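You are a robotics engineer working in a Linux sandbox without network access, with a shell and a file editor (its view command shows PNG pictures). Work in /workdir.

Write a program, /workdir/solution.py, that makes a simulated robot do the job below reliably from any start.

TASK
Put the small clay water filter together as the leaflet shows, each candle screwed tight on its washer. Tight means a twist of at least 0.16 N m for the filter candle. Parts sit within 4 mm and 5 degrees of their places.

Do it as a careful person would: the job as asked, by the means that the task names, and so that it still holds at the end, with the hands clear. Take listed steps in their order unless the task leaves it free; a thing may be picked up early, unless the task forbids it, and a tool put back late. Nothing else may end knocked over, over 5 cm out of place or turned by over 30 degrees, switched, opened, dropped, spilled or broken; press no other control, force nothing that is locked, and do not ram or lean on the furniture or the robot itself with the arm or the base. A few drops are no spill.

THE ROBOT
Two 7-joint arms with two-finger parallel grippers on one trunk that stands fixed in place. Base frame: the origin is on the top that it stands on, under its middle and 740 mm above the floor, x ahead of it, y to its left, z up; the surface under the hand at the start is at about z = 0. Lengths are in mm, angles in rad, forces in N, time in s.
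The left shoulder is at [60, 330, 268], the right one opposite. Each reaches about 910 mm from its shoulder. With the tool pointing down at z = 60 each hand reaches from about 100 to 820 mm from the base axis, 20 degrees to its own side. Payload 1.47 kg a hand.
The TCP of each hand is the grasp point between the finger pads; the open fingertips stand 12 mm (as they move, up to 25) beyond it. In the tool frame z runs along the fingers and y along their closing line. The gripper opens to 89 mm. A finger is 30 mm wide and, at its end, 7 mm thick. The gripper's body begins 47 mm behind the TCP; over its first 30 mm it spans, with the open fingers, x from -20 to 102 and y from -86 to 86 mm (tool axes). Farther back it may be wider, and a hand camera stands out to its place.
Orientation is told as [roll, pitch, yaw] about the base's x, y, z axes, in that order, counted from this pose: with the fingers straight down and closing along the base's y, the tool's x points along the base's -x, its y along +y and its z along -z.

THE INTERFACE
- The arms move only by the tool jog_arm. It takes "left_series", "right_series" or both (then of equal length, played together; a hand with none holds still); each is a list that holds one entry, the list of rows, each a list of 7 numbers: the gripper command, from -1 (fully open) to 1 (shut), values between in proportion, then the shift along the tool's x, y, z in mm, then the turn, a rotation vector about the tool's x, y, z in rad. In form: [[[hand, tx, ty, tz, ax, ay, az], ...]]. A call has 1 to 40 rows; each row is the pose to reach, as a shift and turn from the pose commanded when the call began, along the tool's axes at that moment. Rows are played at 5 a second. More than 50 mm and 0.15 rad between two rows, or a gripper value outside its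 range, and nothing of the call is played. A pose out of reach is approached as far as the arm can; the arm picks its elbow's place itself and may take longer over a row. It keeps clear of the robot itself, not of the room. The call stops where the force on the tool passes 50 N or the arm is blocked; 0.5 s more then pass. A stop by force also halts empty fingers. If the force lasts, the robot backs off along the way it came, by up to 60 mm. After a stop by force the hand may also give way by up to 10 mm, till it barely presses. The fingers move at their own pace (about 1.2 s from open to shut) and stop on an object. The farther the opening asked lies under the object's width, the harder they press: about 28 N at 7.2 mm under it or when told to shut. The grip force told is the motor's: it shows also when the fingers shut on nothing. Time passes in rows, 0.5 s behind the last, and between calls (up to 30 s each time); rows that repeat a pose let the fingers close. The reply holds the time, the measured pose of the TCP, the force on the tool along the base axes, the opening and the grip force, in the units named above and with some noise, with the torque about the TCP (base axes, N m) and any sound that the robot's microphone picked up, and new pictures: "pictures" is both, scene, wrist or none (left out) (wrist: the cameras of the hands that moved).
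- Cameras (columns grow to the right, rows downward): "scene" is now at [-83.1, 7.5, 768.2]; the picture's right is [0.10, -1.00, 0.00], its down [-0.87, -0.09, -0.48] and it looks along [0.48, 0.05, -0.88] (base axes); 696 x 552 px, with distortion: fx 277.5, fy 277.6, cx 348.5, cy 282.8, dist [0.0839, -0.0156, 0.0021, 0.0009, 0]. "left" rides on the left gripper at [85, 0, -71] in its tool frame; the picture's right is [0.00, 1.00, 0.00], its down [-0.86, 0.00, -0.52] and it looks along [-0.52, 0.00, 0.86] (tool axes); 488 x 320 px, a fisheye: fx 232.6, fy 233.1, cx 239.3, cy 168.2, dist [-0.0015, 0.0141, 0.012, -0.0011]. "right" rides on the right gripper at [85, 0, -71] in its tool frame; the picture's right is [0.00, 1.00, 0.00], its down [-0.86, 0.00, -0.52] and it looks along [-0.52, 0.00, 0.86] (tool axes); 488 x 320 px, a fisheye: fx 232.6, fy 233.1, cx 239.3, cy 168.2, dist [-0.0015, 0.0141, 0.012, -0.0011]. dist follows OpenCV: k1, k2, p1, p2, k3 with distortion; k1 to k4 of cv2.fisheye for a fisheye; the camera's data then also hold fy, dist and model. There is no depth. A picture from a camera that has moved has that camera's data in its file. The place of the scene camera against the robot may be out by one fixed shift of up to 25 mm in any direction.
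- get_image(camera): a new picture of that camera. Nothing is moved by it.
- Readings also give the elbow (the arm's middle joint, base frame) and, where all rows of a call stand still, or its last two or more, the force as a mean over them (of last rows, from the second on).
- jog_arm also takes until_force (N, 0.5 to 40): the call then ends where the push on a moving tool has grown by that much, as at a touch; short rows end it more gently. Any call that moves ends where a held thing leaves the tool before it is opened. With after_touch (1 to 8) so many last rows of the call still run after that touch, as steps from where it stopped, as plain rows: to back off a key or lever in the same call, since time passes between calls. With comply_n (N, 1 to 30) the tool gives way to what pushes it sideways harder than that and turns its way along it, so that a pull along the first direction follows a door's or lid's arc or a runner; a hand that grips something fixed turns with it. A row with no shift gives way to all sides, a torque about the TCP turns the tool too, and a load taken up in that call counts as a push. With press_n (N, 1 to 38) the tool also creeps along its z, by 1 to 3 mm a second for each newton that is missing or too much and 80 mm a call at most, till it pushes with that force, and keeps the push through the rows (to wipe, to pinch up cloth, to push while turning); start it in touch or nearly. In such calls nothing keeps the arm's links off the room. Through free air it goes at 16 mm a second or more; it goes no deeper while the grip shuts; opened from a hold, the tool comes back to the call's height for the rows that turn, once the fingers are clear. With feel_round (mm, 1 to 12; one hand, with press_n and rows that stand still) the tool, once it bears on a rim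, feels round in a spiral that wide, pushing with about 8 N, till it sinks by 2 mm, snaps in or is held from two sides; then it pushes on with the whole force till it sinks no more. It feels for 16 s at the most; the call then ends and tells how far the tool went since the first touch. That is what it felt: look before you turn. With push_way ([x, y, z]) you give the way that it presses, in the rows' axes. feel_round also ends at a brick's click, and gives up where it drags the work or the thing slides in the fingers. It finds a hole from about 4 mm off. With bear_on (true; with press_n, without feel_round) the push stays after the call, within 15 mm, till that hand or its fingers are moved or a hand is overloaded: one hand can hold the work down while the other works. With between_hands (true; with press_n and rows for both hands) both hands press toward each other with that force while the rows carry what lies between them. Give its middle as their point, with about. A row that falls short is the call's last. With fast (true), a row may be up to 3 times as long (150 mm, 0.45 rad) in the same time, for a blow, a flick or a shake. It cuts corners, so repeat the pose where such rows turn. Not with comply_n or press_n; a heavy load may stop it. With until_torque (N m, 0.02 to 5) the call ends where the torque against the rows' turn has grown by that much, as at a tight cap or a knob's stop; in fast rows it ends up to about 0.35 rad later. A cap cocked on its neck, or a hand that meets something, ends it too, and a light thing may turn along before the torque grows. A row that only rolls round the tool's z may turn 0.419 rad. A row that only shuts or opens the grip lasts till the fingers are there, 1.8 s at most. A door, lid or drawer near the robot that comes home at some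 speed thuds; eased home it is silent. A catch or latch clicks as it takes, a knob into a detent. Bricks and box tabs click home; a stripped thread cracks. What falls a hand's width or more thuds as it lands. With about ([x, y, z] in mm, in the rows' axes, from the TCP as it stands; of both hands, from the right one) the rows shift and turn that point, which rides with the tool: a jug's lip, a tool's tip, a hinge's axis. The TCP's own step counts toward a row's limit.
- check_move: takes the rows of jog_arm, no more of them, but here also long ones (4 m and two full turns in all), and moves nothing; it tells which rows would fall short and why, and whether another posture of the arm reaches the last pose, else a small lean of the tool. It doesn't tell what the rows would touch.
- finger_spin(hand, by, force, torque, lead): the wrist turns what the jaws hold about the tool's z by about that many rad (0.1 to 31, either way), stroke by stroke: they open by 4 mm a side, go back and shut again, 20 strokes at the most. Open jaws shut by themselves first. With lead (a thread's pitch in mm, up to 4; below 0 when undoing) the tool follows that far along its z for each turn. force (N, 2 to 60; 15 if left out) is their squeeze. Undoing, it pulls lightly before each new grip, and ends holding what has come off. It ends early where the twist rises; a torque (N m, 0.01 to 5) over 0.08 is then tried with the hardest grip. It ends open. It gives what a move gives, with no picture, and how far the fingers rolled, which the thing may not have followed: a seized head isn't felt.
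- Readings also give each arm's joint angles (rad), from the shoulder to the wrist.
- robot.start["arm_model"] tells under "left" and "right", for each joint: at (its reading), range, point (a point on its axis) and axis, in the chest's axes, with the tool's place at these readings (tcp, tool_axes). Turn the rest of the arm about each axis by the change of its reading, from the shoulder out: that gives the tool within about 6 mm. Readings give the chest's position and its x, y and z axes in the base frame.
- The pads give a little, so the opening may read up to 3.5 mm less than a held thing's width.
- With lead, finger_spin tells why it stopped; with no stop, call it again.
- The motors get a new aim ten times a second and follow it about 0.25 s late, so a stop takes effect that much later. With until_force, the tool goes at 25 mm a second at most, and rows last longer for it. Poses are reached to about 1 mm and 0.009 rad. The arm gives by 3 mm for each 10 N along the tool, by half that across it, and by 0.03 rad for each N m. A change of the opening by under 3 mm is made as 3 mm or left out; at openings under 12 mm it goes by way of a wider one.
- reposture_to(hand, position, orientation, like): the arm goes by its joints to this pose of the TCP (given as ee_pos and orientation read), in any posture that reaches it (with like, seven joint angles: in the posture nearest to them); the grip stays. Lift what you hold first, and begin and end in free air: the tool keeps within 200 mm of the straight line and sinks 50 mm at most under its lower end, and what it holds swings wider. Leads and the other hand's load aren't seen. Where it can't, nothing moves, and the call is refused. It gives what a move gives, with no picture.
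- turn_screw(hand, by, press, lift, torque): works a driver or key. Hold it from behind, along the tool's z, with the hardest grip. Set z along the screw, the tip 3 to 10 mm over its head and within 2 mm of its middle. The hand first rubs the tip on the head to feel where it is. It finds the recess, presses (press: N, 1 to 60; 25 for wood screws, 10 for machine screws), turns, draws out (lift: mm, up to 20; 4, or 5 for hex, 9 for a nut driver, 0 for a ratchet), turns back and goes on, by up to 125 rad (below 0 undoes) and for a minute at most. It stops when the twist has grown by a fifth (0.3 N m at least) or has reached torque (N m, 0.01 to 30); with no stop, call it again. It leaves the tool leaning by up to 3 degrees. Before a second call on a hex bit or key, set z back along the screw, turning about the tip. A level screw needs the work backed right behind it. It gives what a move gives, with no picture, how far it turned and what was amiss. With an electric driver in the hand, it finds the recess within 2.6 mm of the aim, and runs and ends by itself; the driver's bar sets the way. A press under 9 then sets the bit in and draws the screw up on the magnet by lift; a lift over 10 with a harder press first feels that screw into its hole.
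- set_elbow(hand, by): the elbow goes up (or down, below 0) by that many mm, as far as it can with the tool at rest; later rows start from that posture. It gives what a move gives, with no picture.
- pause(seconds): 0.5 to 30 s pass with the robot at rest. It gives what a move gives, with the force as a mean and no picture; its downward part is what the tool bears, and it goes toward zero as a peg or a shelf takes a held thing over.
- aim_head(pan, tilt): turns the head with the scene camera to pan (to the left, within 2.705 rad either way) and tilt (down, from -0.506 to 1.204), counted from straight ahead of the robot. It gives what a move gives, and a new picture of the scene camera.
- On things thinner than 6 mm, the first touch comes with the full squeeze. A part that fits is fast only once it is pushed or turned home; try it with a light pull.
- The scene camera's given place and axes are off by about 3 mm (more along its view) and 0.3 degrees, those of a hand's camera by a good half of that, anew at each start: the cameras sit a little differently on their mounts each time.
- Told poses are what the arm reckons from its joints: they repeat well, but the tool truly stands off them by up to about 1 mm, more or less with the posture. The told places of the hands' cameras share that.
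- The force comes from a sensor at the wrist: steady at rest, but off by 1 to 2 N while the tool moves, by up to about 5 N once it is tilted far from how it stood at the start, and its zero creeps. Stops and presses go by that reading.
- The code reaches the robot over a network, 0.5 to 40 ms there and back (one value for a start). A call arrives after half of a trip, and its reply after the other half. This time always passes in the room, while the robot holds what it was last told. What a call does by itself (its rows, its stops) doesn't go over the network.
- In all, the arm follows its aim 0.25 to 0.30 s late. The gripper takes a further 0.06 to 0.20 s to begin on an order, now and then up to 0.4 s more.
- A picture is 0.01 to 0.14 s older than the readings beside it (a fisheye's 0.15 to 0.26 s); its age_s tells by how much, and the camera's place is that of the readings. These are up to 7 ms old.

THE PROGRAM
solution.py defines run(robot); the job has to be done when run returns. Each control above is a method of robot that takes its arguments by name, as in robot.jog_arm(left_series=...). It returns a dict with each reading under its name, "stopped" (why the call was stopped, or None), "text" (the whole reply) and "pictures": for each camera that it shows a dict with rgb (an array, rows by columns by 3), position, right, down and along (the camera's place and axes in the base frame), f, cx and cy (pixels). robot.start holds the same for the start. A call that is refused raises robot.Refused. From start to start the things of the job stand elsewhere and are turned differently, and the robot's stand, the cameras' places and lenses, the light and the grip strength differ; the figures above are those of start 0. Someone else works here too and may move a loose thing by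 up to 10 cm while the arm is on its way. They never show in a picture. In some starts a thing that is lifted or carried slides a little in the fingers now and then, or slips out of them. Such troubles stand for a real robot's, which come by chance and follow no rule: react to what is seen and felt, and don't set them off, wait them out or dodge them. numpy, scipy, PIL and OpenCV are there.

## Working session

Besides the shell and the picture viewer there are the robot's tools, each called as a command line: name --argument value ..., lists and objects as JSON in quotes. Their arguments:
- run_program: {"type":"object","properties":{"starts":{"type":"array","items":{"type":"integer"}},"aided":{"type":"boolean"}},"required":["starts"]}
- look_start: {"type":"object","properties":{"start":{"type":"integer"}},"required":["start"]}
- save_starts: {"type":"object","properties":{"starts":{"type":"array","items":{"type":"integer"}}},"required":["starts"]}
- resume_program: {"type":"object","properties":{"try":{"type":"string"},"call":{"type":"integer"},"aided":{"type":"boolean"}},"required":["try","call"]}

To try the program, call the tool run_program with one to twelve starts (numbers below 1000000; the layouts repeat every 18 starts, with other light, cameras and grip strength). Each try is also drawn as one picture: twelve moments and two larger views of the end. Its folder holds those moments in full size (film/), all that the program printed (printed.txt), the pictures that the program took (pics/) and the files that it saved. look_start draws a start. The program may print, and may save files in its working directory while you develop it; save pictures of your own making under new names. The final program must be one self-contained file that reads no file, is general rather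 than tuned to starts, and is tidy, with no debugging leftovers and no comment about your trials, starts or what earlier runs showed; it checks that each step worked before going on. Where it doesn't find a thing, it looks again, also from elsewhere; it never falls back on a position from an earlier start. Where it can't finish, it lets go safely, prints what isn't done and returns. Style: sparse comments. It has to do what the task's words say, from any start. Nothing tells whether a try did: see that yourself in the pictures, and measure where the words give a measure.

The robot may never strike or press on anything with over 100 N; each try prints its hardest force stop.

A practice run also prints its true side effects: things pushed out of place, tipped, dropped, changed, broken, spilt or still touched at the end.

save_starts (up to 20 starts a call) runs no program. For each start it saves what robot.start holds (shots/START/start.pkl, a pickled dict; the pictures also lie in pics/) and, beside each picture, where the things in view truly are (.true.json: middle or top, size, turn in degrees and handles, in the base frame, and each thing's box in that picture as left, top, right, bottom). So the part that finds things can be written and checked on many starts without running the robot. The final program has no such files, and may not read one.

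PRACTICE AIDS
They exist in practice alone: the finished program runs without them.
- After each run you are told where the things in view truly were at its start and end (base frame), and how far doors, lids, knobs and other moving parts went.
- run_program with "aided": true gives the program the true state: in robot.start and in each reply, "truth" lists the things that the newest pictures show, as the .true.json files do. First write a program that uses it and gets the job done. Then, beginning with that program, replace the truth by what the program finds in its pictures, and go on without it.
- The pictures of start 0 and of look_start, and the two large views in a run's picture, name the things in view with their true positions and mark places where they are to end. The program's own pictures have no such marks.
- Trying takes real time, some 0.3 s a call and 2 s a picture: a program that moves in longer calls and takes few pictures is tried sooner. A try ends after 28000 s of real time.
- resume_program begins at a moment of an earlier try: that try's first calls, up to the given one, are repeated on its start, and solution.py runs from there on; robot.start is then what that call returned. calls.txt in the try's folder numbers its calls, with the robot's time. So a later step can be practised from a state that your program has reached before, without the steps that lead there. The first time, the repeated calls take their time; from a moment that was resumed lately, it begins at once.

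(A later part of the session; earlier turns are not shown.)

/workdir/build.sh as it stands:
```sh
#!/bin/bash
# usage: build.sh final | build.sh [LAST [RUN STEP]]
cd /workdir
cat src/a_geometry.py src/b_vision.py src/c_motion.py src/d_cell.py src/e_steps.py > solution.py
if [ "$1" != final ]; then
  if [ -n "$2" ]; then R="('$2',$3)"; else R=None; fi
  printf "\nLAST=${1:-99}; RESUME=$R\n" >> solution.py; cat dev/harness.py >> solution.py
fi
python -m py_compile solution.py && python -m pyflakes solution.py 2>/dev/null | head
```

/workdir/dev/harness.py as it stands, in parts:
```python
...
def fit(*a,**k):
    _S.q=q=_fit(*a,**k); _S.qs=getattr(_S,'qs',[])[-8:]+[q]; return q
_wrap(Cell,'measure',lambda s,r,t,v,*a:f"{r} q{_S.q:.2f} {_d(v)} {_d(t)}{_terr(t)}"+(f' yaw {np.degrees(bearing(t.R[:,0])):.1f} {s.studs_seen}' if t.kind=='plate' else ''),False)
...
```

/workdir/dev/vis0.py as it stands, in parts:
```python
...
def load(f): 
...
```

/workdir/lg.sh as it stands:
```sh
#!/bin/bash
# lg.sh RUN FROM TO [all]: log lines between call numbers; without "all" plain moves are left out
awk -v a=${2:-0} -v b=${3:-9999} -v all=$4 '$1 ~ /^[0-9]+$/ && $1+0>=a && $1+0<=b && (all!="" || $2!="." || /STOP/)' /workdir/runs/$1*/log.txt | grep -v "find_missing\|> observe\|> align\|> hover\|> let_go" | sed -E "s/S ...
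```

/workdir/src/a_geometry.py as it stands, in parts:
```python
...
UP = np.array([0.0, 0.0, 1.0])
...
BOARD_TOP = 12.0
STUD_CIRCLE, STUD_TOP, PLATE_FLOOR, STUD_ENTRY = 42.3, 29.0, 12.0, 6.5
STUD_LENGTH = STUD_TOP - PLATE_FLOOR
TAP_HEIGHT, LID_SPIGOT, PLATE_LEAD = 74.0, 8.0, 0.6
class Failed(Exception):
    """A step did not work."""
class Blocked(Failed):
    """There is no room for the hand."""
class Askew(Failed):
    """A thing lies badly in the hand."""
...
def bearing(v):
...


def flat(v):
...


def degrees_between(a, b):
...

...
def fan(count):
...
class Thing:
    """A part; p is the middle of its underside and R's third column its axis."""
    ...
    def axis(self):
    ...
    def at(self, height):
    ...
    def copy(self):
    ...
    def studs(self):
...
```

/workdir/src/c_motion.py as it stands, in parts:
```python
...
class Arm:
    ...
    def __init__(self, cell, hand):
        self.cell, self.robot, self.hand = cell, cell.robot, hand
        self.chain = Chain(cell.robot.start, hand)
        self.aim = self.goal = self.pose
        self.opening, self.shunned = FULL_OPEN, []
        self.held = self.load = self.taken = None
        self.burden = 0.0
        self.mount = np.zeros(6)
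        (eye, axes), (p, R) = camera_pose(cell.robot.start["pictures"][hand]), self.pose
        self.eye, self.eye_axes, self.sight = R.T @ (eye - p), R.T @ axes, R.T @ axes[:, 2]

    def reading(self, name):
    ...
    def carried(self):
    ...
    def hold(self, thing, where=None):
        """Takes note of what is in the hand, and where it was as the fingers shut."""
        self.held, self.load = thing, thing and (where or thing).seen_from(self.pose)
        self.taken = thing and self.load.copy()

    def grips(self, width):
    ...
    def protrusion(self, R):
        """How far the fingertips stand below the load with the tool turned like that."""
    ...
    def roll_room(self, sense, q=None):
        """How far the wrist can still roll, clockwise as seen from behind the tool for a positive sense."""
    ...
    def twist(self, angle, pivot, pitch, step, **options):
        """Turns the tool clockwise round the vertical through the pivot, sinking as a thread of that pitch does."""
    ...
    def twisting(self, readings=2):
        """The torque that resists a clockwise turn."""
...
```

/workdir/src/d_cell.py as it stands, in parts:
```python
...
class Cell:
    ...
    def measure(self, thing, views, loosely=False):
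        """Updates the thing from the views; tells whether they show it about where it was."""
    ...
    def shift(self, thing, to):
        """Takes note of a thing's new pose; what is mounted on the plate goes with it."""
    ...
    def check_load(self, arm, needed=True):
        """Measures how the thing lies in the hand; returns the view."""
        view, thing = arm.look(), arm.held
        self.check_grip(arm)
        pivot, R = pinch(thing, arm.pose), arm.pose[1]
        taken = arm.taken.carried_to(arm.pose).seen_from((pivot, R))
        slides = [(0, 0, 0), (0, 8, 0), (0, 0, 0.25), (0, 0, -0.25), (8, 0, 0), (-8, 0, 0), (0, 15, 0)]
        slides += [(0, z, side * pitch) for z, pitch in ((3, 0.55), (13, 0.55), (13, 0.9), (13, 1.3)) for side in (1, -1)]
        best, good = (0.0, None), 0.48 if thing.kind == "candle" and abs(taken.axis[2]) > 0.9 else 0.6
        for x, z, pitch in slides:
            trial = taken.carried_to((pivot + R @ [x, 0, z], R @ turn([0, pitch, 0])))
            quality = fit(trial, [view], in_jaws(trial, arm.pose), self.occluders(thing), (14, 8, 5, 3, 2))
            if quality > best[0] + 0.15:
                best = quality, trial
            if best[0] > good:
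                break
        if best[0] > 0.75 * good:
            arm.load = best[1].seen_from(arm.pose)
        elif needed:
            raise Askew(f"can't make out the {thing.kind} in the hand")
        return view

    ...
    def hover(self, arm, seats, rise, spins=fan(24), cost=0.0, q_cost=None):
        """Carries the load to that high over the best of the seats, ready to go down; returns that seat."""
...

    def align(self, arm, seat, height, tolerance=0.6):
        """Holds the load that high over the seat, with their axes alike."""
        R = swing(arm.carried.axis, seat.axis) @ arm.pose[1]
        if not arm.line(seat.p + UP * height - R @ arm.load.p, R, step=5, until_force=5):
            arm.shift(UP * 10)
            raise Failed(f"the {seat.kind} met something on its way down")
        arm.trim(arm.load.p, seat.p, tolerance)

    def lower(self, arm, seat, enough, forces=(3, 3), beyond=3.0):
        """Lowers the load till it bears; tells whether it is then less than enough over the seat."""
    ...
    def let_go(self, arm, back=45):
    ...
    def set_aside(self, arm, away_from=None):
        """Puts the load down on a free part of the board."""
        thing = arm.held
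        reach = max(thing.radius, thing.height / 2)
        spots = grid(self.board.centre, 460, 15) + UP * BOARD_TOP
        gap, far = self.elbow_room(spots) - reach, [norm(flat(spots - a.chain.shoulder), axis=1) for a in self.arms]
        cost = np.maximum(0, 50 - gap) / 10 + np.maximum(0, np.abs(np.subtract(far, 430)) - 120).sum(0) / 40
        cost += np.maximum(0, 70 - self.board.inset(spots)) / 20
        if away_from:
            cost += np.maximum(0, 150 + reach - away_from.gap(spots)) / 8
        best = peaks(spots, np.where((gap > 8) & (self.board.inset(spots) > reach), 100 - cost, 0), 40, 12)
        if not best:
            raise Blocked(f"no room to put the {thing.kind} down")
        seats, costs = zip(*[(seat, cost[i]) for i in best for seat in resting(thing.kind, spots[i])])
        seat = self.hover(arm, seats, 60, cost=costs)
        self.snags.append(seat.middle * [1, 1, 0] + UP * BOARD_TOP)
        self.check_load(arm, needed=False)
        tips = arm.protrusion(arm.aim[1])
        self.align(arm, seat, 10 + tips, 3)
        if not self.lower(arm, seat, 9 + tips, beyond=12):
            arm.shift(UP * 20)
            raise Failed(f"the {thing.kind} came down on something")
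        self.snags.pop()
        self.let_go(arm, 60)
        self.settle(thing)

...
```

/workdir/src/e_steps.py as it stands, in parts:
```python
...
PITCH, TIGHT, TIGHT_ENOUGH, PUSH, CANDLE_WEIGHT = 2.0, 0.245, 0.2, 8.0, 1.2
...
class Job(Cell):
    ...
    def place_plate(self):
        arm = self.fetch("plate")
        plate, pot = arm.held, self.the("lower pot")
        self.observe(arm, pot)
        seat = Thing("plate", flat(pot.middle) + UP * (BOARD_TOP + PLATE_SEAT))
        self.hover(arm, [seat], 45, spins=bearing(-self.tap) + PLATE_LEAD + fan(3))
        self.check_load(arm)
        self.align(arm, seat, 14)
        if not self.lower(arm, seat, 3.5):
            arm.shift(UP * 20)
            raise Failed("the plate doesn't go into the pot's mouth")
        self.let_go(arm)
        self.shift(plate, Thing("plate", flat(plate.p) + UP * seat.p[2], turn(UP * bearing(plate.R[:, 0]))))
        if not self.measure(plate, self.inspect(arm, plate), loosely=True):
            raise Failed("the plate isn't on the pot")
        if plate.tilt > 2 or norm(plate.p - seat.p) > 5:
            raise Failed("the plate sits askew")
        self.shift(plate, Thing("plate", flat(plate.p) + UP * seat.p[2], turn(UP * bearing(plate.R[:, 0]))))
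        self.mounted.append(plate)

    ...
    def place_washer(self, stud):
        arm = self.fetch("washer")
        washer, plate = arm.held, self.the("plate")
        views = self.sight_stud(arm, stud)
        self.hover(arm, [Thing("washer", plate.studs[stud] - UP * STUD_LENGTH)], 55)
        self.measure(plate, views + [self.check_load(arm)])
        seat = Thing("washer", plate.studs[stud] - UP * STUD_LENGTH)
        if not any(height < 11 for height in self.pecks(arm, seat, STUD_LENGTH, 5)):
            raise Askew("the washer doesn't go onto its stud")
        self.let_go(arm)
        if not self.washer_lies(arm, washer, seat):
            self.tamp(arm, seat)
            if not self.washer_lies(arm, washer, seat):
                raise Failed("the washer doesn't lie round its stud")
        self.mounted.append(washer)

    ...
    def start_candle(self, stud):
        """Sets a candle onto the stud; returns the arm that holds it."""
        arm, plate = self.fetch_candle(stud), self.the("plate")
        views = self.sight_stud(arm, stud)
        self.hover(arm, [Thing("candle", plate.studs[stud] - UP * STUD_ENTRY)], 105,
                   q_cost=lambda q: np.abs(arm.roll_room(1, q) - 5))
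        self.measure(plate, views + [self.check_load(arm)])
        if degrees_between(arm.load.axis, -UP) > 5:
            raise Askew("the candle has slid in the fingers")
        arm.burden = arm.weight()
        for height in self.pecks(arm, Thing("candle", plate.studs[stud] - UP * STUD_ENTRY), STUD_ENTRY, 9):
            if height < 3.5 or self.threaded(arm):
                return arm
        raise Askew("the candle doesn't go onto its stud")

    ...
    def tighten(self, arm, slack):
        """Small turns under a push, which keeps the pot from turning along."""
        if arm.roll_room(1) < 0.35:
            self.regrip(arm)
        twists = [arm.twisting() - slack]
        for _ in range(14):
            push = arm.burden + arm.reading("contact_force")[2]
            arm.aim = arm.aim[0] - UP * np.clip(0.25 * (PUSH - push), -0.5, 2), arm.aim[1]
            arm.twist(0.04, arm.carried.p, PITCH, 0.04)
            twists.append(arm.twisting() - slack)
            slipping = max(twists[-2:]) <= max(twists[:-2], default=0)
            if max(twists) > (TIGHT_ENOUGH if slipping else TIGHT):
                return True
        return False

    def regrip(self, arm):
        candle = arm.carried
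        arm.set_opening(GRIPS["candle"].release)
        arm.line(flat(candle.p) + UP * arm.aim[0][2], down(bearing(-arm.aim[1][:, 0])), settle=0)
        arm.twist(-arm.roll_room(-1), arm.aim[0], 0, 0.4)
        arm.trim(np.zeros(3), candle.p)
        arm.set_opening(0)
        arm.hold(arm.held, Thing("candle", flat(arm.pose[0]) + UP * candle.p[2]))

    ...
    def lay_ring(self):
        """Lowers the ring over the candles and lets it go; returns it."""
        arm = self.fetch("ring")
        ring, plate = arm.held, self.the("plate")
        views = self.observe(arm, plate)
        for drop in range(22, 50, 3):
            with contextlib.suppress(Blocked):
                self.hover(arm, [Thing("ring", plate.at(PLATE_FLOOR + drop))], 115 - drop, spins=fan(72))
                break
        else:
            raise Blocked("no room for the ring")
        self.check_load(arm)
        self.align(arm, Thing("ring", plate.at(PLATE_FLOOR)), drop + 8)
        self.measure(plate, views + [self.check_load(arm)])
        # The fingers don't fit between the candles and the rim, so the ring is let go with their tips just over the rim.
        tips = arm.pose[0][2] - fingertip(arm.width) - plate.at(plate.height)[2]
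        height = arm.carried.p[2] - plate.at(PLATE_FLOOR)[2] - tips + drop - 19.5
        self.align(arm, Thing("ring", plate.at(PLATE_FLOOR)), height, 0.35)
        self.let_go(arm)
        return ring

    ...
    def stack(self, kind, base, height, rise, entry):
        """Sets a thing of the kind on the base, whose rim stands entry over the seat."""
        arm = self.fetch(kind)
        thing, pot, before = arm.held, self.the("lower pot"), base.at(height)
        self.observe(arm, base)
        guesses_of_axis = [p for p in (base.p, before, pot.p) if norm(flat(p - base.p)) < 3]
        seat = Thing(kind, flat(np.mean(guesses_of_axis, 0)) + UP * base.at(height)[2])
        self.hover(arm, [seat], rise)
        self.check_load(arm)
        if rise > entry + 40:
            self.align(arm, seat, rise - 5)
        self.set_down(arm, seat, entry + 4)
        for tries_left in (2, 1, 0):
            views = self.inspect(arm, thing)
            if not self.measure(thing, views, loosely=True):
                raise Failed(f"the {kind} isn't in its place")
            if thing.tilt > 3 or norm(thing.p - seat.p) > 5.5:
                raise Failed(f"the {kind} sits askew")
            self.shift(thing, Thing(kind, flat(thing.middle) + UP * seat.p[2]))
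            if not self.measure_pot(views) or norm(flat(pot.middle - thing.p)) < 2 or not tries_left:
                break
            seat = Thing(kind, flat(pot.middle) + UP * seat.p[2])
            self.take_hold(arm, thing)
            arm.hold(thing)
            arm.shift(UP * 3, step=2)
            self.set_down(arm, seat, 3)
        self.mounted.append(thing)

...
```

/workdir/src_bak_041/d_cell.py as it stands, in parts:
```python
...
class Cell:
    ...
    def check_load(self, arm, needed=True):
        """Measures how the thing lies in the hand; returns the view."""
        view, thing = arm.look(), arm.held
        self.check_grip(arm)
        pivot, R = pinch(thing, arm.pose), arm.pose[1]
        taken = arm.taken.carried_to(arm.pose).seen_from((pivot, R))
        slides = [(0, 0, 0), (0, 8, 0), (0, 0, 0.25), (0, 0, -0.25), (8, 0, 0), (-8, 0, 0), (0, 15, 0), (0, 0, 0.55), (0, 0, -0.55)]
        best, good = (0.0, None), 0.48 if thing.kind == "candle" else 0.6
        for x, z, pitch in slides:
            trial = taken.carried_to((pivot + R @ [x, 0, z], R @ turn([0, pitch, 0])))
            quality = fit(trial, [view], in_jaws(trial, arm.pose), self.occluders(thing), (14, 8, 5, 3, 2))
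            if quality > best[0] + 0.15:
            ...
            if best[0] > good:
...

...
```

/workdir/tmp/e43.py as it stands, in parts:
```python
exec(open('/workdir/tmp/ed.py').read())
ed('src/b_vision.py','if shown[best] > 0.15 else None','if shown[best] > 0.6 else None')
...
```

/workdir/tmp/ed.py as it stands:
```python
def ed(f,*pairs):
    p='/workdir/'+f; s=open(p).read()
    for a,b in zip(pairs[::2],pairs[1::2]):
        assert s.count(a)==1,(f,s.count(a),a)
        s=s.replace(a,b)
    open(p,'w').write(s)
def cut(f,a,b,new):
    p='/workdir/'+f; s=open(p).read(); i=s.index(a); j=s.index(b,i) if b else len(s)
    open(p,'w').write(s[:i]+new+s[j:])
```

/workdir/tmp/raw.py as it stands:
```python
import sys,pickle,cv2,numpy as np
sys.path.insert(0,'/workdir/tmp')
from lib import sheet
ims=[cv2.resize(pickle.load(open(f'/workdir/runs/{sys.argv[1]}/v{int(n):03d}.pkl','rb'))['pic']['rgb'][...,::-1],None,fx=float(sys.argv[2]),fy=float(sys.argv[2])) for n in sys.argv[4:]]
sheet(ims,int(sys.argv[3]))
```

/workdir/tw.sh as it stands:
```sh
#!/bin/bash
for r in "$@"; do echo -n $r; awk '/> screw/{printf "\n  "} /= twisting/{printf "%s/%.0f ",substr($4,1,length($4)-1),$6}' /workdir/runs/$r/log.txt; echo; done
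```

```bash
cd /workdir && W=200 ./lg.sh 042_start118 135 190 all | grep -v twisting | head -110; ./tw.sh $(ls runs | grep 042_); python tmp/end.py $(ls runs | grep 042_) 2>&1 | cut -c1-330; grep -h check_tap runs/042*/log.txt
```

```text
 135 . rep r t195 [420.5 143.9 239.5] w 32.8 g 3.6 F [0. 0.3 -0.3] Mz -0.02 q7 0.66 
 137 = check_load q0.00/0.64 v32 mid [0.2 -0.3 20.3] axis [-0.1 -0. -57.3] err[-0.5 -0. -0.4] tt1 ty-165.0
 137 = measure True q0.72 [v31,v32] <plate [455.7 168.5 164.] tilt 0.0> err[-0.3 -0.5 0.] tt0 ty125.0 yaw 94.6 [0, 1, 2]
 138 . jog r t200 [420.6 144.2 205.5] w 32.8 g 2.9 F [-0.2 0.5 0.1] Mz 0.0 q7 0.66 force': 5} 
 139 . jog r t205 [420.7 144.2 185.9] w 34.0 g 6.6 F [-0.1 0.1 0.3] Mz -0.01 q7 0.66 force': 1.5} STOP 23
 139 = lower False off [-0. 0. 2.6]
 140 . jog r t206 [420.6 144.2 185.8] w 46.0 g 0.0 F [0. 0.4 -0.3] Mz 0.0 q7 0.66 
 141 . jog r t207 [420.5 143.9 231.1] w 46.0 g 0.1 F [-0.2 0.5 -0.3] Mz -0.01 q7 0.66 
 144 . rep r t210 [360.4 144.8 257.] w 46.0 g 0.1 F [-0.2 0.6 -0.3] Mz -0.03 q7 1.21 
 146 = measure True q0.86 [v33,v34] <washer [421. 143.9 162.9] tilt 0.3> err[-0. -1.1 -0.1] tt0 ty-165.0
 146 #### step 5 call 146 cpu 21
 146 > place_washer 2
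 146 > pick R <washer [619.5 -242. 21.] tilt 0.0>
 146 = approach [619.5 -242. 41.] z[0. 0. -10.] x[-0. -10. 0.] cost 0.0 q[0.2 0.4 0. 1.8 -0. 0.9 1.7]
 147 . jog r t212 [360.5 144.8 256.9] w 48.8 g 0.1 F [-0.1 0.8 -0.3] Mz -0.04 q7 1.20 
 148 . rep r t215 [592.3 -192.6 188.9] w 48.8 g 0.0 F [-0.2 0.4 -0.3] Mz -0.01 q7 1.29 
 150 = measure True q0.93 [v35] <washer [619.4 -242.3 21.1] tilt 0.0> err[-0.6 -0.3 0.1] tt0 ty90.0
 150 = approach [619.4 -242.3 41.1] z[0. 0. -10.] x[-0. -10. 0.] cost 0.0 q[0.2 0.4 0. 1.8 -0. 0.9 1.7]
 151 . rep r t219 [619.5 -242.4 115.1] w 48.8 g 0.1 F [-0.1 0.4 -0.4] Mz 0.0 q7 1.73 
 153 = measure True q0.97 [v35,v36] <washer [619.8 -242.1 21.8] tilt 0.0> err[-0.2 -0.1 0.8] tt0 ty90.0
 154 . jog r t221 [619.6 -241.8 85.6] w 48.8 g 0.2 F [-0.2 0.5 -0.2] Mz -0.01 q7 1.73 
 155 . jog r t224 [619.2 -241.6 39.9] w 48.8 g 0.1 F [-0.1 0.4 -0.1] Mz 0.0 q7 1.73 force': 4} 
 156 . jog r t225 [619.2 -241.8 41.1] w 34.0 g 5.9 F [-0.2 0.3 -0.1] Mz 0.0 q7 1.73 
 156 > ease_out
 157 . jog r t226 [619.5 -241.8 71.1] w 34.0 g 6.4 F [-0.2 0.3 -0.3] Mz -0.01 q7 1.72 
 158 . rep r t227 [585.4 -29.2 228.2] w 34.0 g 6.3 F [-0.2 0.8 0.2] Mz -0.02 q7 1.36 
 159 . rep r t229 [462.5 151.6 255.] w 34.0 g 6.1 F [-0.2 0.6 -0.2] Mz -0.02 q7 1.04 
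 161 = measure True q0.92 [v37] <plate [455.7 168.4 164.] tilt 0.0> err[-0.3 -0.6 0.] tt0 ty125.0 yaw 94.7 [0, 2]
 161 = approach [493.5 149.8 188.4] z[0. 0. -10.] x[9.7 -2.6 -0.] cost 0.0 q[0.8 0.7 0. 1.1 0. 1.4 1.1]
 162 . rep r t231 [493.1 150.1 238.4] w 34.0 g 6.1 F [-0.2 0.4 -0.1] Mz 0.01 q7 1.10 
 164 = check_load q0.11/0.63 v38 mid [-2.2 0.1 26.3] axis [57. -3.5 -4.3] err[-2.8 0.3 -6.2] tt0 ty165.0
 164 = measure True q0.93 [v37,v38] <plate [455.6 168.9 164.] tilt 0.0> err[-0.4 -0.1 0.] tt0 ty125.0 yaw 94.1 [0, 1, 2]
 165 . jog r t242 [472.7 155.4 201.7] w 34.0 g 6.6 F [0.5 1.5 -0.2] Mz -0.23 q7 2.25 force': 5} STOP 39
 166 . jog r t243 [472.6 155.3 211.2] w 34.0 g 5.9 F [0.3 1.7 -0.2] Mz -0.26 q7 2.23 
 166 ! align Failed the washer met something on its way down
 166 ! place_washer Failed the washer met something on its way down
 166 > recover the washer met something on its way down 1
 167 . jog r t244 [472.7 155.2 221.3] w 34.0 g 6.3 F [0.3 1.7 -0.4] Mz -0.25 q7 2.21 
 167 > place_washer 2
 168 . rep r t246 [441.2 181.5 257.7] w 34.0 g 5.9 F [-0.4 0.6 -0.1] Mz -0.02 q7 1.59 
 170 = measure True q0.92 [v39] <plate [454.7 168.3 164.] tilt 0.0> err[-0.3 -0.7 0.] tt0 ty125.0 yaw 94.7 [1, 2]
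 170 ! approach Blocked the right hand has no free way in
 170 ! hover Blocked the right hand has no free way in
 170 ! place_washer Blocked the right hand has no free way in
 170 > recover the right hand has no free way in 2
 170 > set_aside R
 170 ! approach Blocked the right hand has no free way in
 170 ! hover Blocked the right hand has no free way in
 170 ! set_aside Blocked the right hand has no free way in
 170 > place_washer 2
 171 . rep r t250 [466. 135. 254.1] w 34.0 g 6.5 F [-0.3 0.6 -0.7] Mz -0.03 q7 0.42 
 173 = measure True q0.93 [v40] <plate [455.1 168.1 164.] tilt 0.0> err[0.1 -0.9 0.] tt0 ty125.0 yaw 94.8 [0, 2]
 173 ! approach Blocked the right hand has no free way in
 173 ! hover Blocked the right hand has no free way in
 173 ! place_washer Blocked the right hand has no free way in
 173 > recover the right hand has no free way in 3
 173 > set_aside R
 173 ! approach Blocked the right hand has no free way in
 173 ! hover Blocked the right hand has no free way in
 173 ! set_aside Blocked the right hand has no free way in
 173 > place_washer 2
 174 . rep r t253 [477.2 124.1 255.2] w 34.0 g 6.2 F [0. 0.4 -0.2] Mz -0.01 q7 -0.27 
 176 = measure True q0.89 [v41] <plate [455.1 168.4 164.] tilt 0.0> err[0.1 -0.6 0.] tt0 ty125.0 yaw 94.6 [0, 1, 2]
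 176 ! approach Blocked the right hand has no free way in
 176 ! hover Blocked the right hand has no free way in
 176 ! place_washer Blocked the right hand has no free way in
 176 > recover the right hand has no free way in 4
 176 > set_aside R
 176 ! approach Blocked the right hand has no free way in
 176 ! hover Blocked the right hand has no free way in
 176 ! set_aside Blocked the right hand has no free way in
 176 > place_washer 2
 177 . rep r t256 [492.6 120.4 254.7] w 34.0 g 6.5 F [0.2 0.6 -0.2] Mz 0.01 q7 -0.91 
 179 = measure True q0.93 [v42] <plate [455. 168.6 164.] tilt 0.0> err[-0. -0.4 0.] tt0 ty125.0 yaw 95.1 [0, 1, 2]
 179 ! approach Blocked the right hand has no free way in
 179 ! hover Blocked the right hand has no free way in
 179 ! place_washer Blocked the right hand has no free way in
 179 > recover the right hand has no free way in 5
 179 > set_aside R
 179 ! approach Blocked the right hand has no free way in
 179 ! hover Blocked the right hand has no free way in
 179 ! set_aside Blocked the right hand has no free way in
 179 > place_washer 2
 180 . rep r t259 [507.7 124.5 255.3] w 34.0 g 6.2 F [0.1 0.3 -0.3] Mz 0.01 q7 -1.45 
 182 = measure True q0.88 [v43] <plate [455.5 168.8 164.] tilt 0.0> err[0.5 -0.2 0.] tt0 ty125.0 yaw 94.6 [0, 1, 2]
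 182 ! approach Blocked the right hand has no free way in
 182 ! hover Blocked the right hand has no free way in
 182 ! place_washer Blocked the right hand has no free way in
 182 > recover the right hand has no free way in 6
 182 > set_aside R
 182 ! approach Blocked the right hand has no free way in
 182 ! hover Blocked the right hand has no free way in
 182 ! set_aside Blocked the right hand has no free way in
 182 > place_washer 2
 183 . rep r t262 [519.9 135.3 254.9] w 34.0 g 5.8 F [0. 0.2 -0.2] Mz 0.01 q7 -1.90 
 185 = measure True q0.92 [v44] <plate [455. 169.1 164.] tilt 0.0> err[0. 0.1 0.] tt0 ty125.0 yaw 94.7 [0, 1, 2]
 185 ! approach Blocked the right hand has no free way in
 185 ! hover Blocked the right hand has no free way in
 185 ! place_washer Blocked the right hand has no free way in
 185 > recover the right hand has no free way in 7
 185 > set_aside R
 185 ! approach Blocked the right hand has no free way in
 185 ! hover Blocked the right hand has no free way in
 185 ! set_aside Blocked the right hand has no free way in
 185 > place_washer 2
 186 . rep r t265 [532.6 81.5 239.2] w 34.0 g 6.1 F [0.4 0.5 0.] Mz 0.04 q7 -1.73 
 188 = measure True q0.93 [v45] <plate [455.6 168.6 164.] tilt 0.0> err[0.6 -0.4 0.] tt0 ty125.0 yaw 94.7 [0, 1, 2]
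 188 ! approach Blocked the right hand has no free way in
 188 ! hover Blocked the right hand has no free way in
 188 ! place_washer Blocked the right hand has no free way in
042_start112
  0.00/2 0.00/1 0.09/2 0.13/2 0.19/2 0.19/2 0.28/2 
  0.01/-2 0.00/1 0.08/1 0.12/1 0.14/1 0.20/1 0.26/1 
  0.02/-0 -0.04/1 0.11/1 0.10/1 0.13/1 0.19/1 0.24/1 0.35/1 
042_start116
  -0.00/0 0.03/1 0.00/2 0.15/1 0.20/2 0.25/2 
  0.00/-1 -0.00/1 0.06/1 0.08/1 0.12/1 0.16/1 0.20/1 0.21/1 0.28/2 
  0.01/-1 -0.05/1 0.04/1 0.12/1 0.18/1 0.23/1 0.28/1 
042_start118
042_start122
  -0.01/-0 -0.00/1 0.04/1 0.10/2 0.16/2 0.18/2 0.19/2 0.25/2 
  -0.00/-2 0.00/1 0.08/1 0.11/1 0.16/1 0.20/1 0.26/1 
  -0.00/-0 0.01/1 0.08/1 0.15/1 0.21/1 0.27/1 
042_start207
  0.02/-1 -0.01/1 0.03/1 0.16/2 0.22/2 0.27/2 
  0.00/-2 -0.02/2 0.07/2 0.10/2 0.14/2 0.20/2 0.21/2 0.22/2 0.22/2 0.28/2 
  0.02/1 -0.05/1 0.11/1 0.10/1 0.12/1 0.18/1 0.21/1 0.28/1 
042_start213
  0.01/-0 0.01/1 0.02/1 0.17/1 0.21/2 0.23/2 0.32/2 
  0.00/0 0.02/1 0.10/2 0.13/2 0.15/2 0.21/2 0.22/2 0.28/2 
  0.02/0 -0.03/1 0.08/1 0.13/1 0.22/1 0.22/1 0.30/1 

042_start112 lower (371.1, 81.9, 85.0, 45.0, 0) candle (371.0, 82.0, 164.0, -75.0, 0) sealing (370.0, 81.0, 164.0, 15.0, 0) upper (371.0, 82.0, 225.0, -166.0, 0) clay (371.0, 82.0, 299.0, -15.0, 0)

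042_start116 lower (455.0, 170.0, 85.0, 90.0, 0) candle (455.0, 170.0, 164.0, 92.0, 0) sealing (455.0, 169.0, 164.0, -22.0, 180) upper (455.0, 170.0, 225.0, 0.0, 0) clay (456.0, 171.0, 299.0, 105.0, 0)

042_start118 lower (455.0, 170.0, 85.0, 90.0, 0) candle (455.0, 169.0, 164.0, 125.0, 0)

042_start122 lower (455.0, 170.0, 85.0, 90.0, 0) candle (454.0, 170.0, 164.0, 92.0, 0) sealing (453.0, 169.0, 164.0, 149.0, 0) upper (455.0, 169.0, 225.0, -37.0, 0) clay (455.0, 168.0, 299.0, 105.0, 0)

042_start207 lower (371.5, 82.3, 85.0, 44.0, 0) candle (372.0, 82.0, 164.0, -74.0, 0) sealing (371.0, 81.0, 164.0, 15.0, 0) upper (371.0, 82.0, 225.0, 45.0, 0) clay (372.0, 82.0, 299.0, -45.0, 0)

042_start213 lower (371.1, 81.9, 85.0, 45.0, 0) candle (372.0, 82.0, 164.0, -75.0, 0) sealing (372.0, 82.0, 164.0, 15.0, 0) upper (372.0, 82.0, 225.0, -135.0, 0) clay (372.0, 82.0, 299.0, 75.0, 0)
 479  > check_tap R
 483  = check_tap -46.1
 449  > check_tap R
 453  = check_tap 0.0
 501  > check_tap R
 505  = check_tap -0.6
 440  > check_tap R
 444  = check_tap -44.9
 480  > check_tap R
 484  = check_tap -45.4
```

```bash
cd /workdir && python tmp/raw.py 042_start118 1.3 2 26 32 38 39; for r in runs/04[012]_*; do awk -v r=$(basename $r) '/> place_washer/{k="c"} /> mount_c/{k=""} /= check_load/ && k=="c" {print r,$0}' $r/log.txt; done | sed -E 's/ +/ /g; s/\[ /[/g; s/ \]/]/g; s/= check_load//; s/ty[-0-9.]*//' | awk '{split($3,a,"/"); if (substr(a[1],2)+0<0.7) print}' | cut -c1-130
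```

```text
040_start34 102  q0.58/0.58 v26 mid [-0.7 -0.3 20.9] axis [-0.5 -1.3 -57.3] err[-0.1 0.3 -0.4] tt1 
040_start34 129  q0.68/0.68 v32 mid [-0. -0.5 19.9] axis [-0.4 1.4 -57.3] err[0.8 -0.3 0.2] tt0 
040_start34 156  q0.56/0.61 v38 mid [0.2 -0.3 20.3] axis [-0. -1.9 -57.3] err[0.5 -0.4 -0.6] tt2 
040_start44 102  q0.64/0.64 v26 mid [-0.4 -0.4 19.2] axis [-0.3 1.1 -57.3] err[0.8 0.3 -0.] tt2 
040_start44 156  q0.69/0.69 v38 mid [-0.1 -0.7 19.6] axis [0.1 0.2 -57.3] err[0.4 0.1 -0.2] tt1 
040_start46 154  q0.68/0.68 v38 mid [0.1 0.1 19.8] axis [0.5 -1.1 -57.3] err[0.1 0. 0.4] tt1 
041_start104 174  q0.68/0.68 v40 mid [0.4 -0.6 20.1] axis [1. -2. -57.3] err[0.5 1. 0.2] tt1 
041_start118 101  q0.62/0.62 v26 mid [-0.5 0.9 19.6] axis [2.6 -3.2 -57.2] err[-1.2 -0.5 0.8] tt1 
041_start118 129  q0.49/0.59 v32 mid [-0. -0.2 18.8] axis [-0.9 0.9 -57.3] err[0.4 0.3 0.5] tt3 
041_start118 158  q0.51/0.58 v38 mid [-0.5 0.8 19.9] axis [-1.4 0.6 -57.3] err[-0.7 -1.3 -0.1] tt3 
041_start122 137  q0.49/0.51 v31 mid [-0.7 -0.8 19.3] axis [-0.9 1.5 -57.3] err[-0.2 -2.4 0.1] tt3 
041_start122 193  q0.68/0.68 v43 mid [-0.1 -0.2 19.2] axis [-0.2 -2.1 -57.3] err[0. -1.8 0.3] tt3 
042_start116 167  q0.69/0.69 v41 mid [0.1 0.1 19.7] axis [0.9 -0.2 -57.3] err[0.5 -0.1 -0.8] tt1 
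042_start118 137  q0.00/0.64 v32 mid [0.2 -0.3 20.3] axis [-0.1 -0. -57.3] err[-0.5 -0. -0.4] tt1 
042_start118 164  q0.11/0.63 v38 mid [-2.2 0.1 26.3] axis [57. -3.5 -4.3] err[-2.8 0.3 -6.2] tt0 
042_start122 124  q0.67/0.67 v29 mid [0.3 -0.5 19.8] axis [-0. -0.5 -57.3] err[0.5 -0.3 -1.1] tt1 
042_start122 184  q0.61/0.61 v41 mid [0.4 -0.5 18.7] axis [-0. 2.5 -57.2] err[-0.4 -0.6 0.4] tt3 
042_start213 162  q0.13/0.71 v36 mid [7.1 0.2 18.7] axis [-22. 0. -52.9] err[-0.9 0.3 0.8] tt1 
```

View /workdir/tmp/v.png

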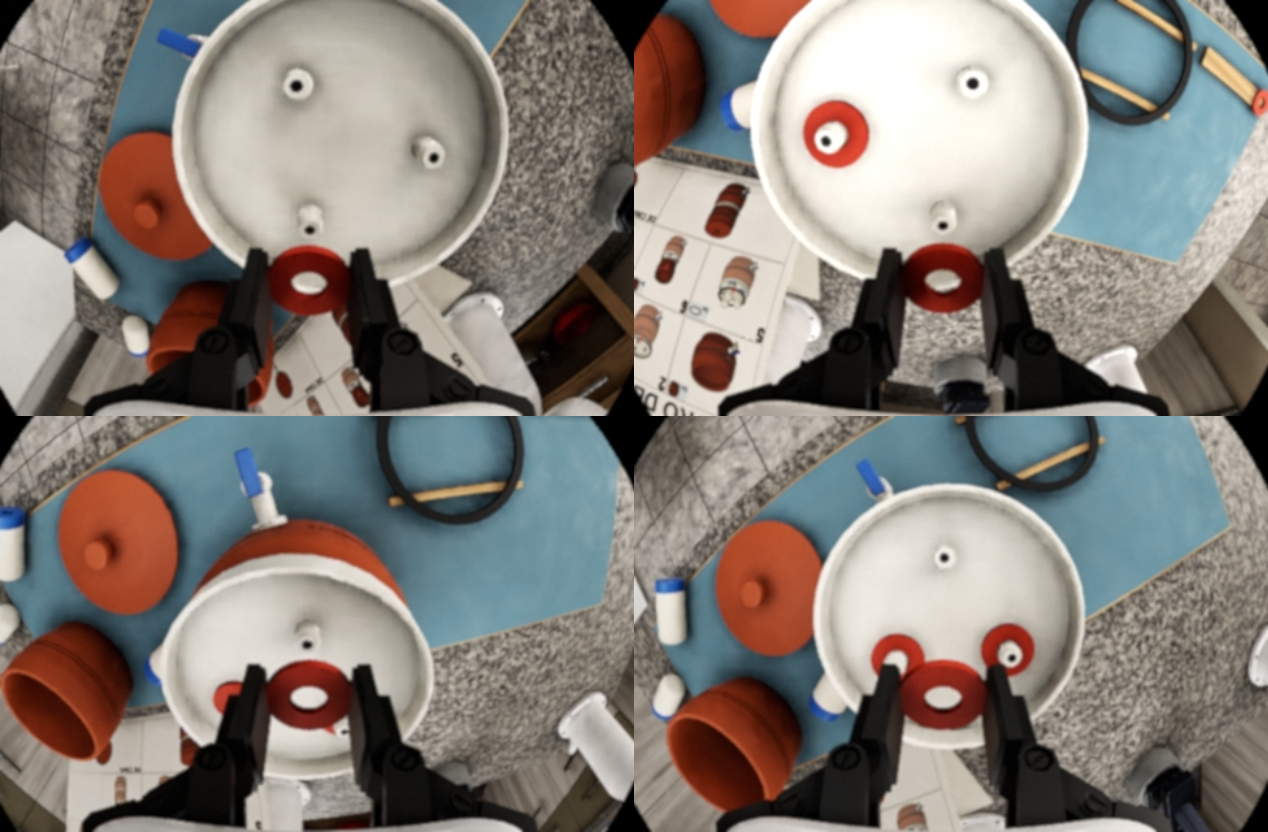

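```bash
cd /workdir && cat > tmp/e44.py <<'E'
exec(open('/workdir/tmp/ed.py').read())
ed('src/d_cell.py',
'''        slides = [(0, 0, 0), (0, 8, 0), (0, 0, 0.25), (0, 0, -0.25), (8, 0, 0), (-8, 0, 0), (0, 15, 0)]
        slides += [(0, z, side * pitch) for z, pitch in ((3, 0.55), (13, 0.55), (13, 0.9), (13, 1.3)) for side in (1, -1)]
        best, good = (0.0, None), 0.48 if thing.kind == "candle" and abs(taken.axis[2]) > 0.9 else 0.6
''','''        slides = [(0, 0, 0), (0, 8, 0), (0, 0, 0.25), (0, 0, -0.25), (8, 0, 0), (-8, 0, 0), (0, 15, 0), (0, 0, 0.55), (0, 0, -0.55)]
        across = thing.kind == "candle" and abs(taken.axis[2]) < 0.9
        slides += [(0, 13, side * pitch) for pitch in (0.55, 0.9, 1.3) for side in (1, -1) if across]
        best, good = (0.0, None), 0.6 if across or thing.radius > 30 else 0.48
''',
'''    def align(self, arm, seat, height, tolerance=0.6):''','''    def bring(self, arm, seats, rise, needed=True, **options):
        """Hovers over the best of the seats with the load checked; returns that seat and the view."""
        for _ in range(2):
            seat, before = self.hover(arm, seats, rise, **options), arm.load.axis.copy()
            view = self.check_load(arm, needed)
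            if degrees_between(before, arm.load.axis) < 12:
                return seat, view
        raise Askew(f"the {seat.kind} swings in the fingers")

    def align(self, arm, seat, height, tolerance=0.6):''',
'''        seat = self.hover(arm, seats, 60, cost=costs)
        self.snags.append(seat.middle * [1, 1, 0] + UP * BOARD_TOP)
        self.check_load(arm, needed=False)
        tips = arm.protrusion(arm.aim[1])
        self.align(arm, seat, 10 + tips, 3)
        if not self.lower(arm, seat, 9 + tips, beyond=12):
            arm.shift(UP * 20)
            raise Failed(f"the {thing.kind} came down on something")
        self.snags.pop()
        self.let_go(arm, 60)
''','''        try:
            seat = self.bring(arm, seats, 60, needed=False, cost=costs)[0]
        except (Blocked, Askew):
            arm.load = arm.taken.copy()
            seat = self.hover(arm, seats, 60, cost=costs)
        self.align(arm, seat, 55, 3)
        # If it bears too early at a second place as well, it hangs lower in the fingers than it seems to.
        if not self.lower(arm, seat, 9 + arm.protrusion(arm.aim[1]), beyond=25) and not arm.snagged:
            self.snags.append(flat(seat.middle) + UP * BOARD_TOP)
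            arm.snagged = True
            arm.shift(UP * 20)
            raise Askew(f"the {thing.kind} came down on something")
        self.let_go(arm, 60)
''')
ed('src/c_motion.py',
'''        self.taken = thing and self.load.copy()
''','''        self.taken, self.snagged = thing and self.load.copy(), False
''',
'''        self.burden = 0.0
''','''        self.burden, self.snagged = 0.0, False
''')
ed('src/e_steps.py',
'''        self.hover(arm, [seat], 45, spins=bearing(-self.tap) + PLATE_LEAD + fan(3))
        self.check_load(arm)
''','''        self.bring(arm, [seat], 45, spins=bearing(-self.tap) + PLATE_LEAD + fan(3))
''',
'''        self.hover(arm, [Thing("washer", plate.studs[stud] - UP * STUD_LENGTH)], 55)
        self.measure(plate, views + [self.check_load(arm)])
''','''        _, view = self.bring(arm, [Thing("washer", plate.studs[stud] - UP * STUD_LENGTH)], 55)
        self.measure(plate, views + [view])
''',
'''        self.hover(arm, [Thing("candle", plate.studs[stud] - UP * STUD_ENTRY)], 105,
                   q_cost=lambda q: np.abs(arm.roll_room(1, q) - 5))
        self.measure(plate, views + [self.check_load(arm)])
''','''        _, view = self.bring(arm, [Thing("candle", plate.studs[stud] - UP * STUD_ENTRY)], 105,
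                             q_cost=lambda q: np.abs(arm.roll_room(1, q) - 5))
        self.measure(plate, views + [view])
''',
'''                self.hover(arm, [Thing("ring", plate.at(PLATE_FLOOR + drop))], 115 - drop, spins=fan(72))
''','''                self.bring(arm, [Thing("ring", plate.at(PLATE_FLOOR + drop))], 115 - drop, spins=fan(72))
''',
'''            raise Blocked("no room for the ring")
        self.check_load(arm)
''','''            raise Blocked("no room for the ring")
''',
'''        self.hover(arm, [seat], rise)
        self.check_load(arm)
''','''        self.bring(arm, [seat], rise)
''')
cut('src/e_steps.py','''        twists = [arm.twisting() - slack]''','''    def regrip(''','''        twists, depth = [], 0.0
        for _ in range(16):
            twists.append(arm.twisting() - slack)
            slipping = max(twists[-2:]) <= max(twists[:-2], default=0)
            if max(twists) > (TIGHT_ENOUGH if slipping else TIGHT):
                break
            sink = min(0.3 * (PUSH - arm.burden - arm.reading("contact_force")[2]), 2.5, 5 - depth)
            if sink > 0.3:
                arm.shift(-UP * sink, settle=0)
                depth += sink
            arm.twist(0.04, arm.carried.p, PITCH, 0.04)
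        arm.shift(UP * depth, settle=0)
        return max(twists) > TIGHT_ENOUGH

''')
ed('dev/harness.py',"_S.qs=getattr(_S,'qs',[])[-8:]+[q]","_S.qs=getattr(_S,'qs',[])[-30:]+[q]")
E
python tmp/e44.py && ./build.sh; for r in runs/04[012]_*; do awk -v r=$(basename $r) '/> place_plate|> lay_ring|> stack/{k=$3 $4} /> place_washer|> mount_c|> secure|> centre/{k=""} /= check_load/ && k!="" {print k,$0}' $r/log.txt; done | sed -E 's/ +/ /g; s/\[ /[/g; s/ \]/]/g; s/= check_load//; s/ty[-0-9.]*//' | grep -v stack | awk '{print $1,$3,$10,$11,$12,$NF}' | sort | uniq | awk 'NR%3==0' | column -c 200
```

```text
bash: column: command not found
```

```bash
cd /workdir && for r in runs/04[012]_*; do awk -v r=$(basename $r) '/> place_plate|> lay_ring/{k=$3} /> place_washer|> mount_c|> secure|> centre|> stack/{k=""} /= check_load/ && k!="" {print k,$0}' $r/log.txt; done | sed -E 's/ +/ /g; s/\[ /[/g; s/ \]/]/g; s/= check_load//; s/ty[-0-9.]*//' | awk '{print $1,$3,$10,$11,$12,$NF}' | sort | awk 'NR%2==0' | paste - - - 
```

```text
lay_ring q0.80/0.80 [0.4 0.3 -57.3] tt0	lay_ring q0.82/0.82 [0.3 0.2 -57.3] tt0	lay_ring q0.82/0.82 [0.7 -0.1 -57.3] tt0
lay_ring q0.84/0.84 [0.5 0.1 -57.3] tt0	lay_ring q0.84/0.84 [0.5 0.4 -57.3] tt1	lay_ring q0.84/0.84 [0.6 -0.2 -57.3] tt0
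lay_ring q0.85/0.85 [0.6 0.2 -57.3] tt0	lay_ring q0.86/0.86 [0.3 -0.8 -57.3] tt0	lay_ring q0.87/0.87 [0.3 -0.1 -57.3] tt1
lay_ring q0.87/0.87 [0.5 0.7 -57.3] tt1	lay_ring q0.88/0.88 [0.1 0.3 -57.3] tt0	lay_ring q0.88/0.88 [0.5 -1. -57.3] tt180
lay_ring q0.91/0.91 [0. 0.1 -57.3] tt0	lay_ring q0.91/0.91 [0.6 -0.4 -57.3] tt0	lay_ring q0.92/0.92 [0.4 0.1 -57.3] tt0
lay_ring q0.93/0.93 [0.2 0.4 -57.3] tt0	lay_ring q0.93/0.93 [0.5 0.1 -57.3] tt0	lay_ring q0.94/0.94 [0.3 0.2 -57.3] tt0
lay_ring q0.94/0.94 [0.7 -0.1 -57.3] tt0	lay_ring q0.95/0.95 [0.3 0.4 -57.3] tt0	lay_ring q0.96/0.96 [0.1 -0. -57.3] tt1
lay_ring q0.96/0.96 [0.2 0. -57.3] tt0	lay_ring q0.96/0.96 [0.3 0.1 -57.3] tt0	lay_ring q0.96/0.96 [0.4 0.3 -57.3] tt0
lay_ring q0.97/0.97 [0.4 0.1 -57.3] tt0	place_plate q0.87/0.87 [4.6 0. -57.1] tt5	place_plate q0.88/0.88 [0.1 0.7 -57.3] tt1
place_plate q0.90/0.90 [0.1 1. -57.3] tt1	place_plate q0.91/0.91 [-0.1 -1. -57.3] tt1	place_plate q0.92/0.92 [-0.1 0.9 -57.3] tt1
place_plate q0.92/0.92 [0.2 -0.8 -57.3] tt1	place_plate q0.93/0.93 [-0. -0.7 -57.3] tt1	place_plate q0.93/0.93 [-0.1 0.7 -57.3] tt1
place_plate q0.93/0.93 [0.1 0.5 -57.3] tt1	place_plate q0.93/0.93 [0.2 -2.7 -57.2] tt2	place_plate q0.93/0.93 [0.2 0.6 -57.3] tt1
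place_plate q0.93/0.93 [0.4 -1.2 -57.3] tt2	place_plate q0.93/0.93 [0.5 0.3 -57.3] tt1	
```

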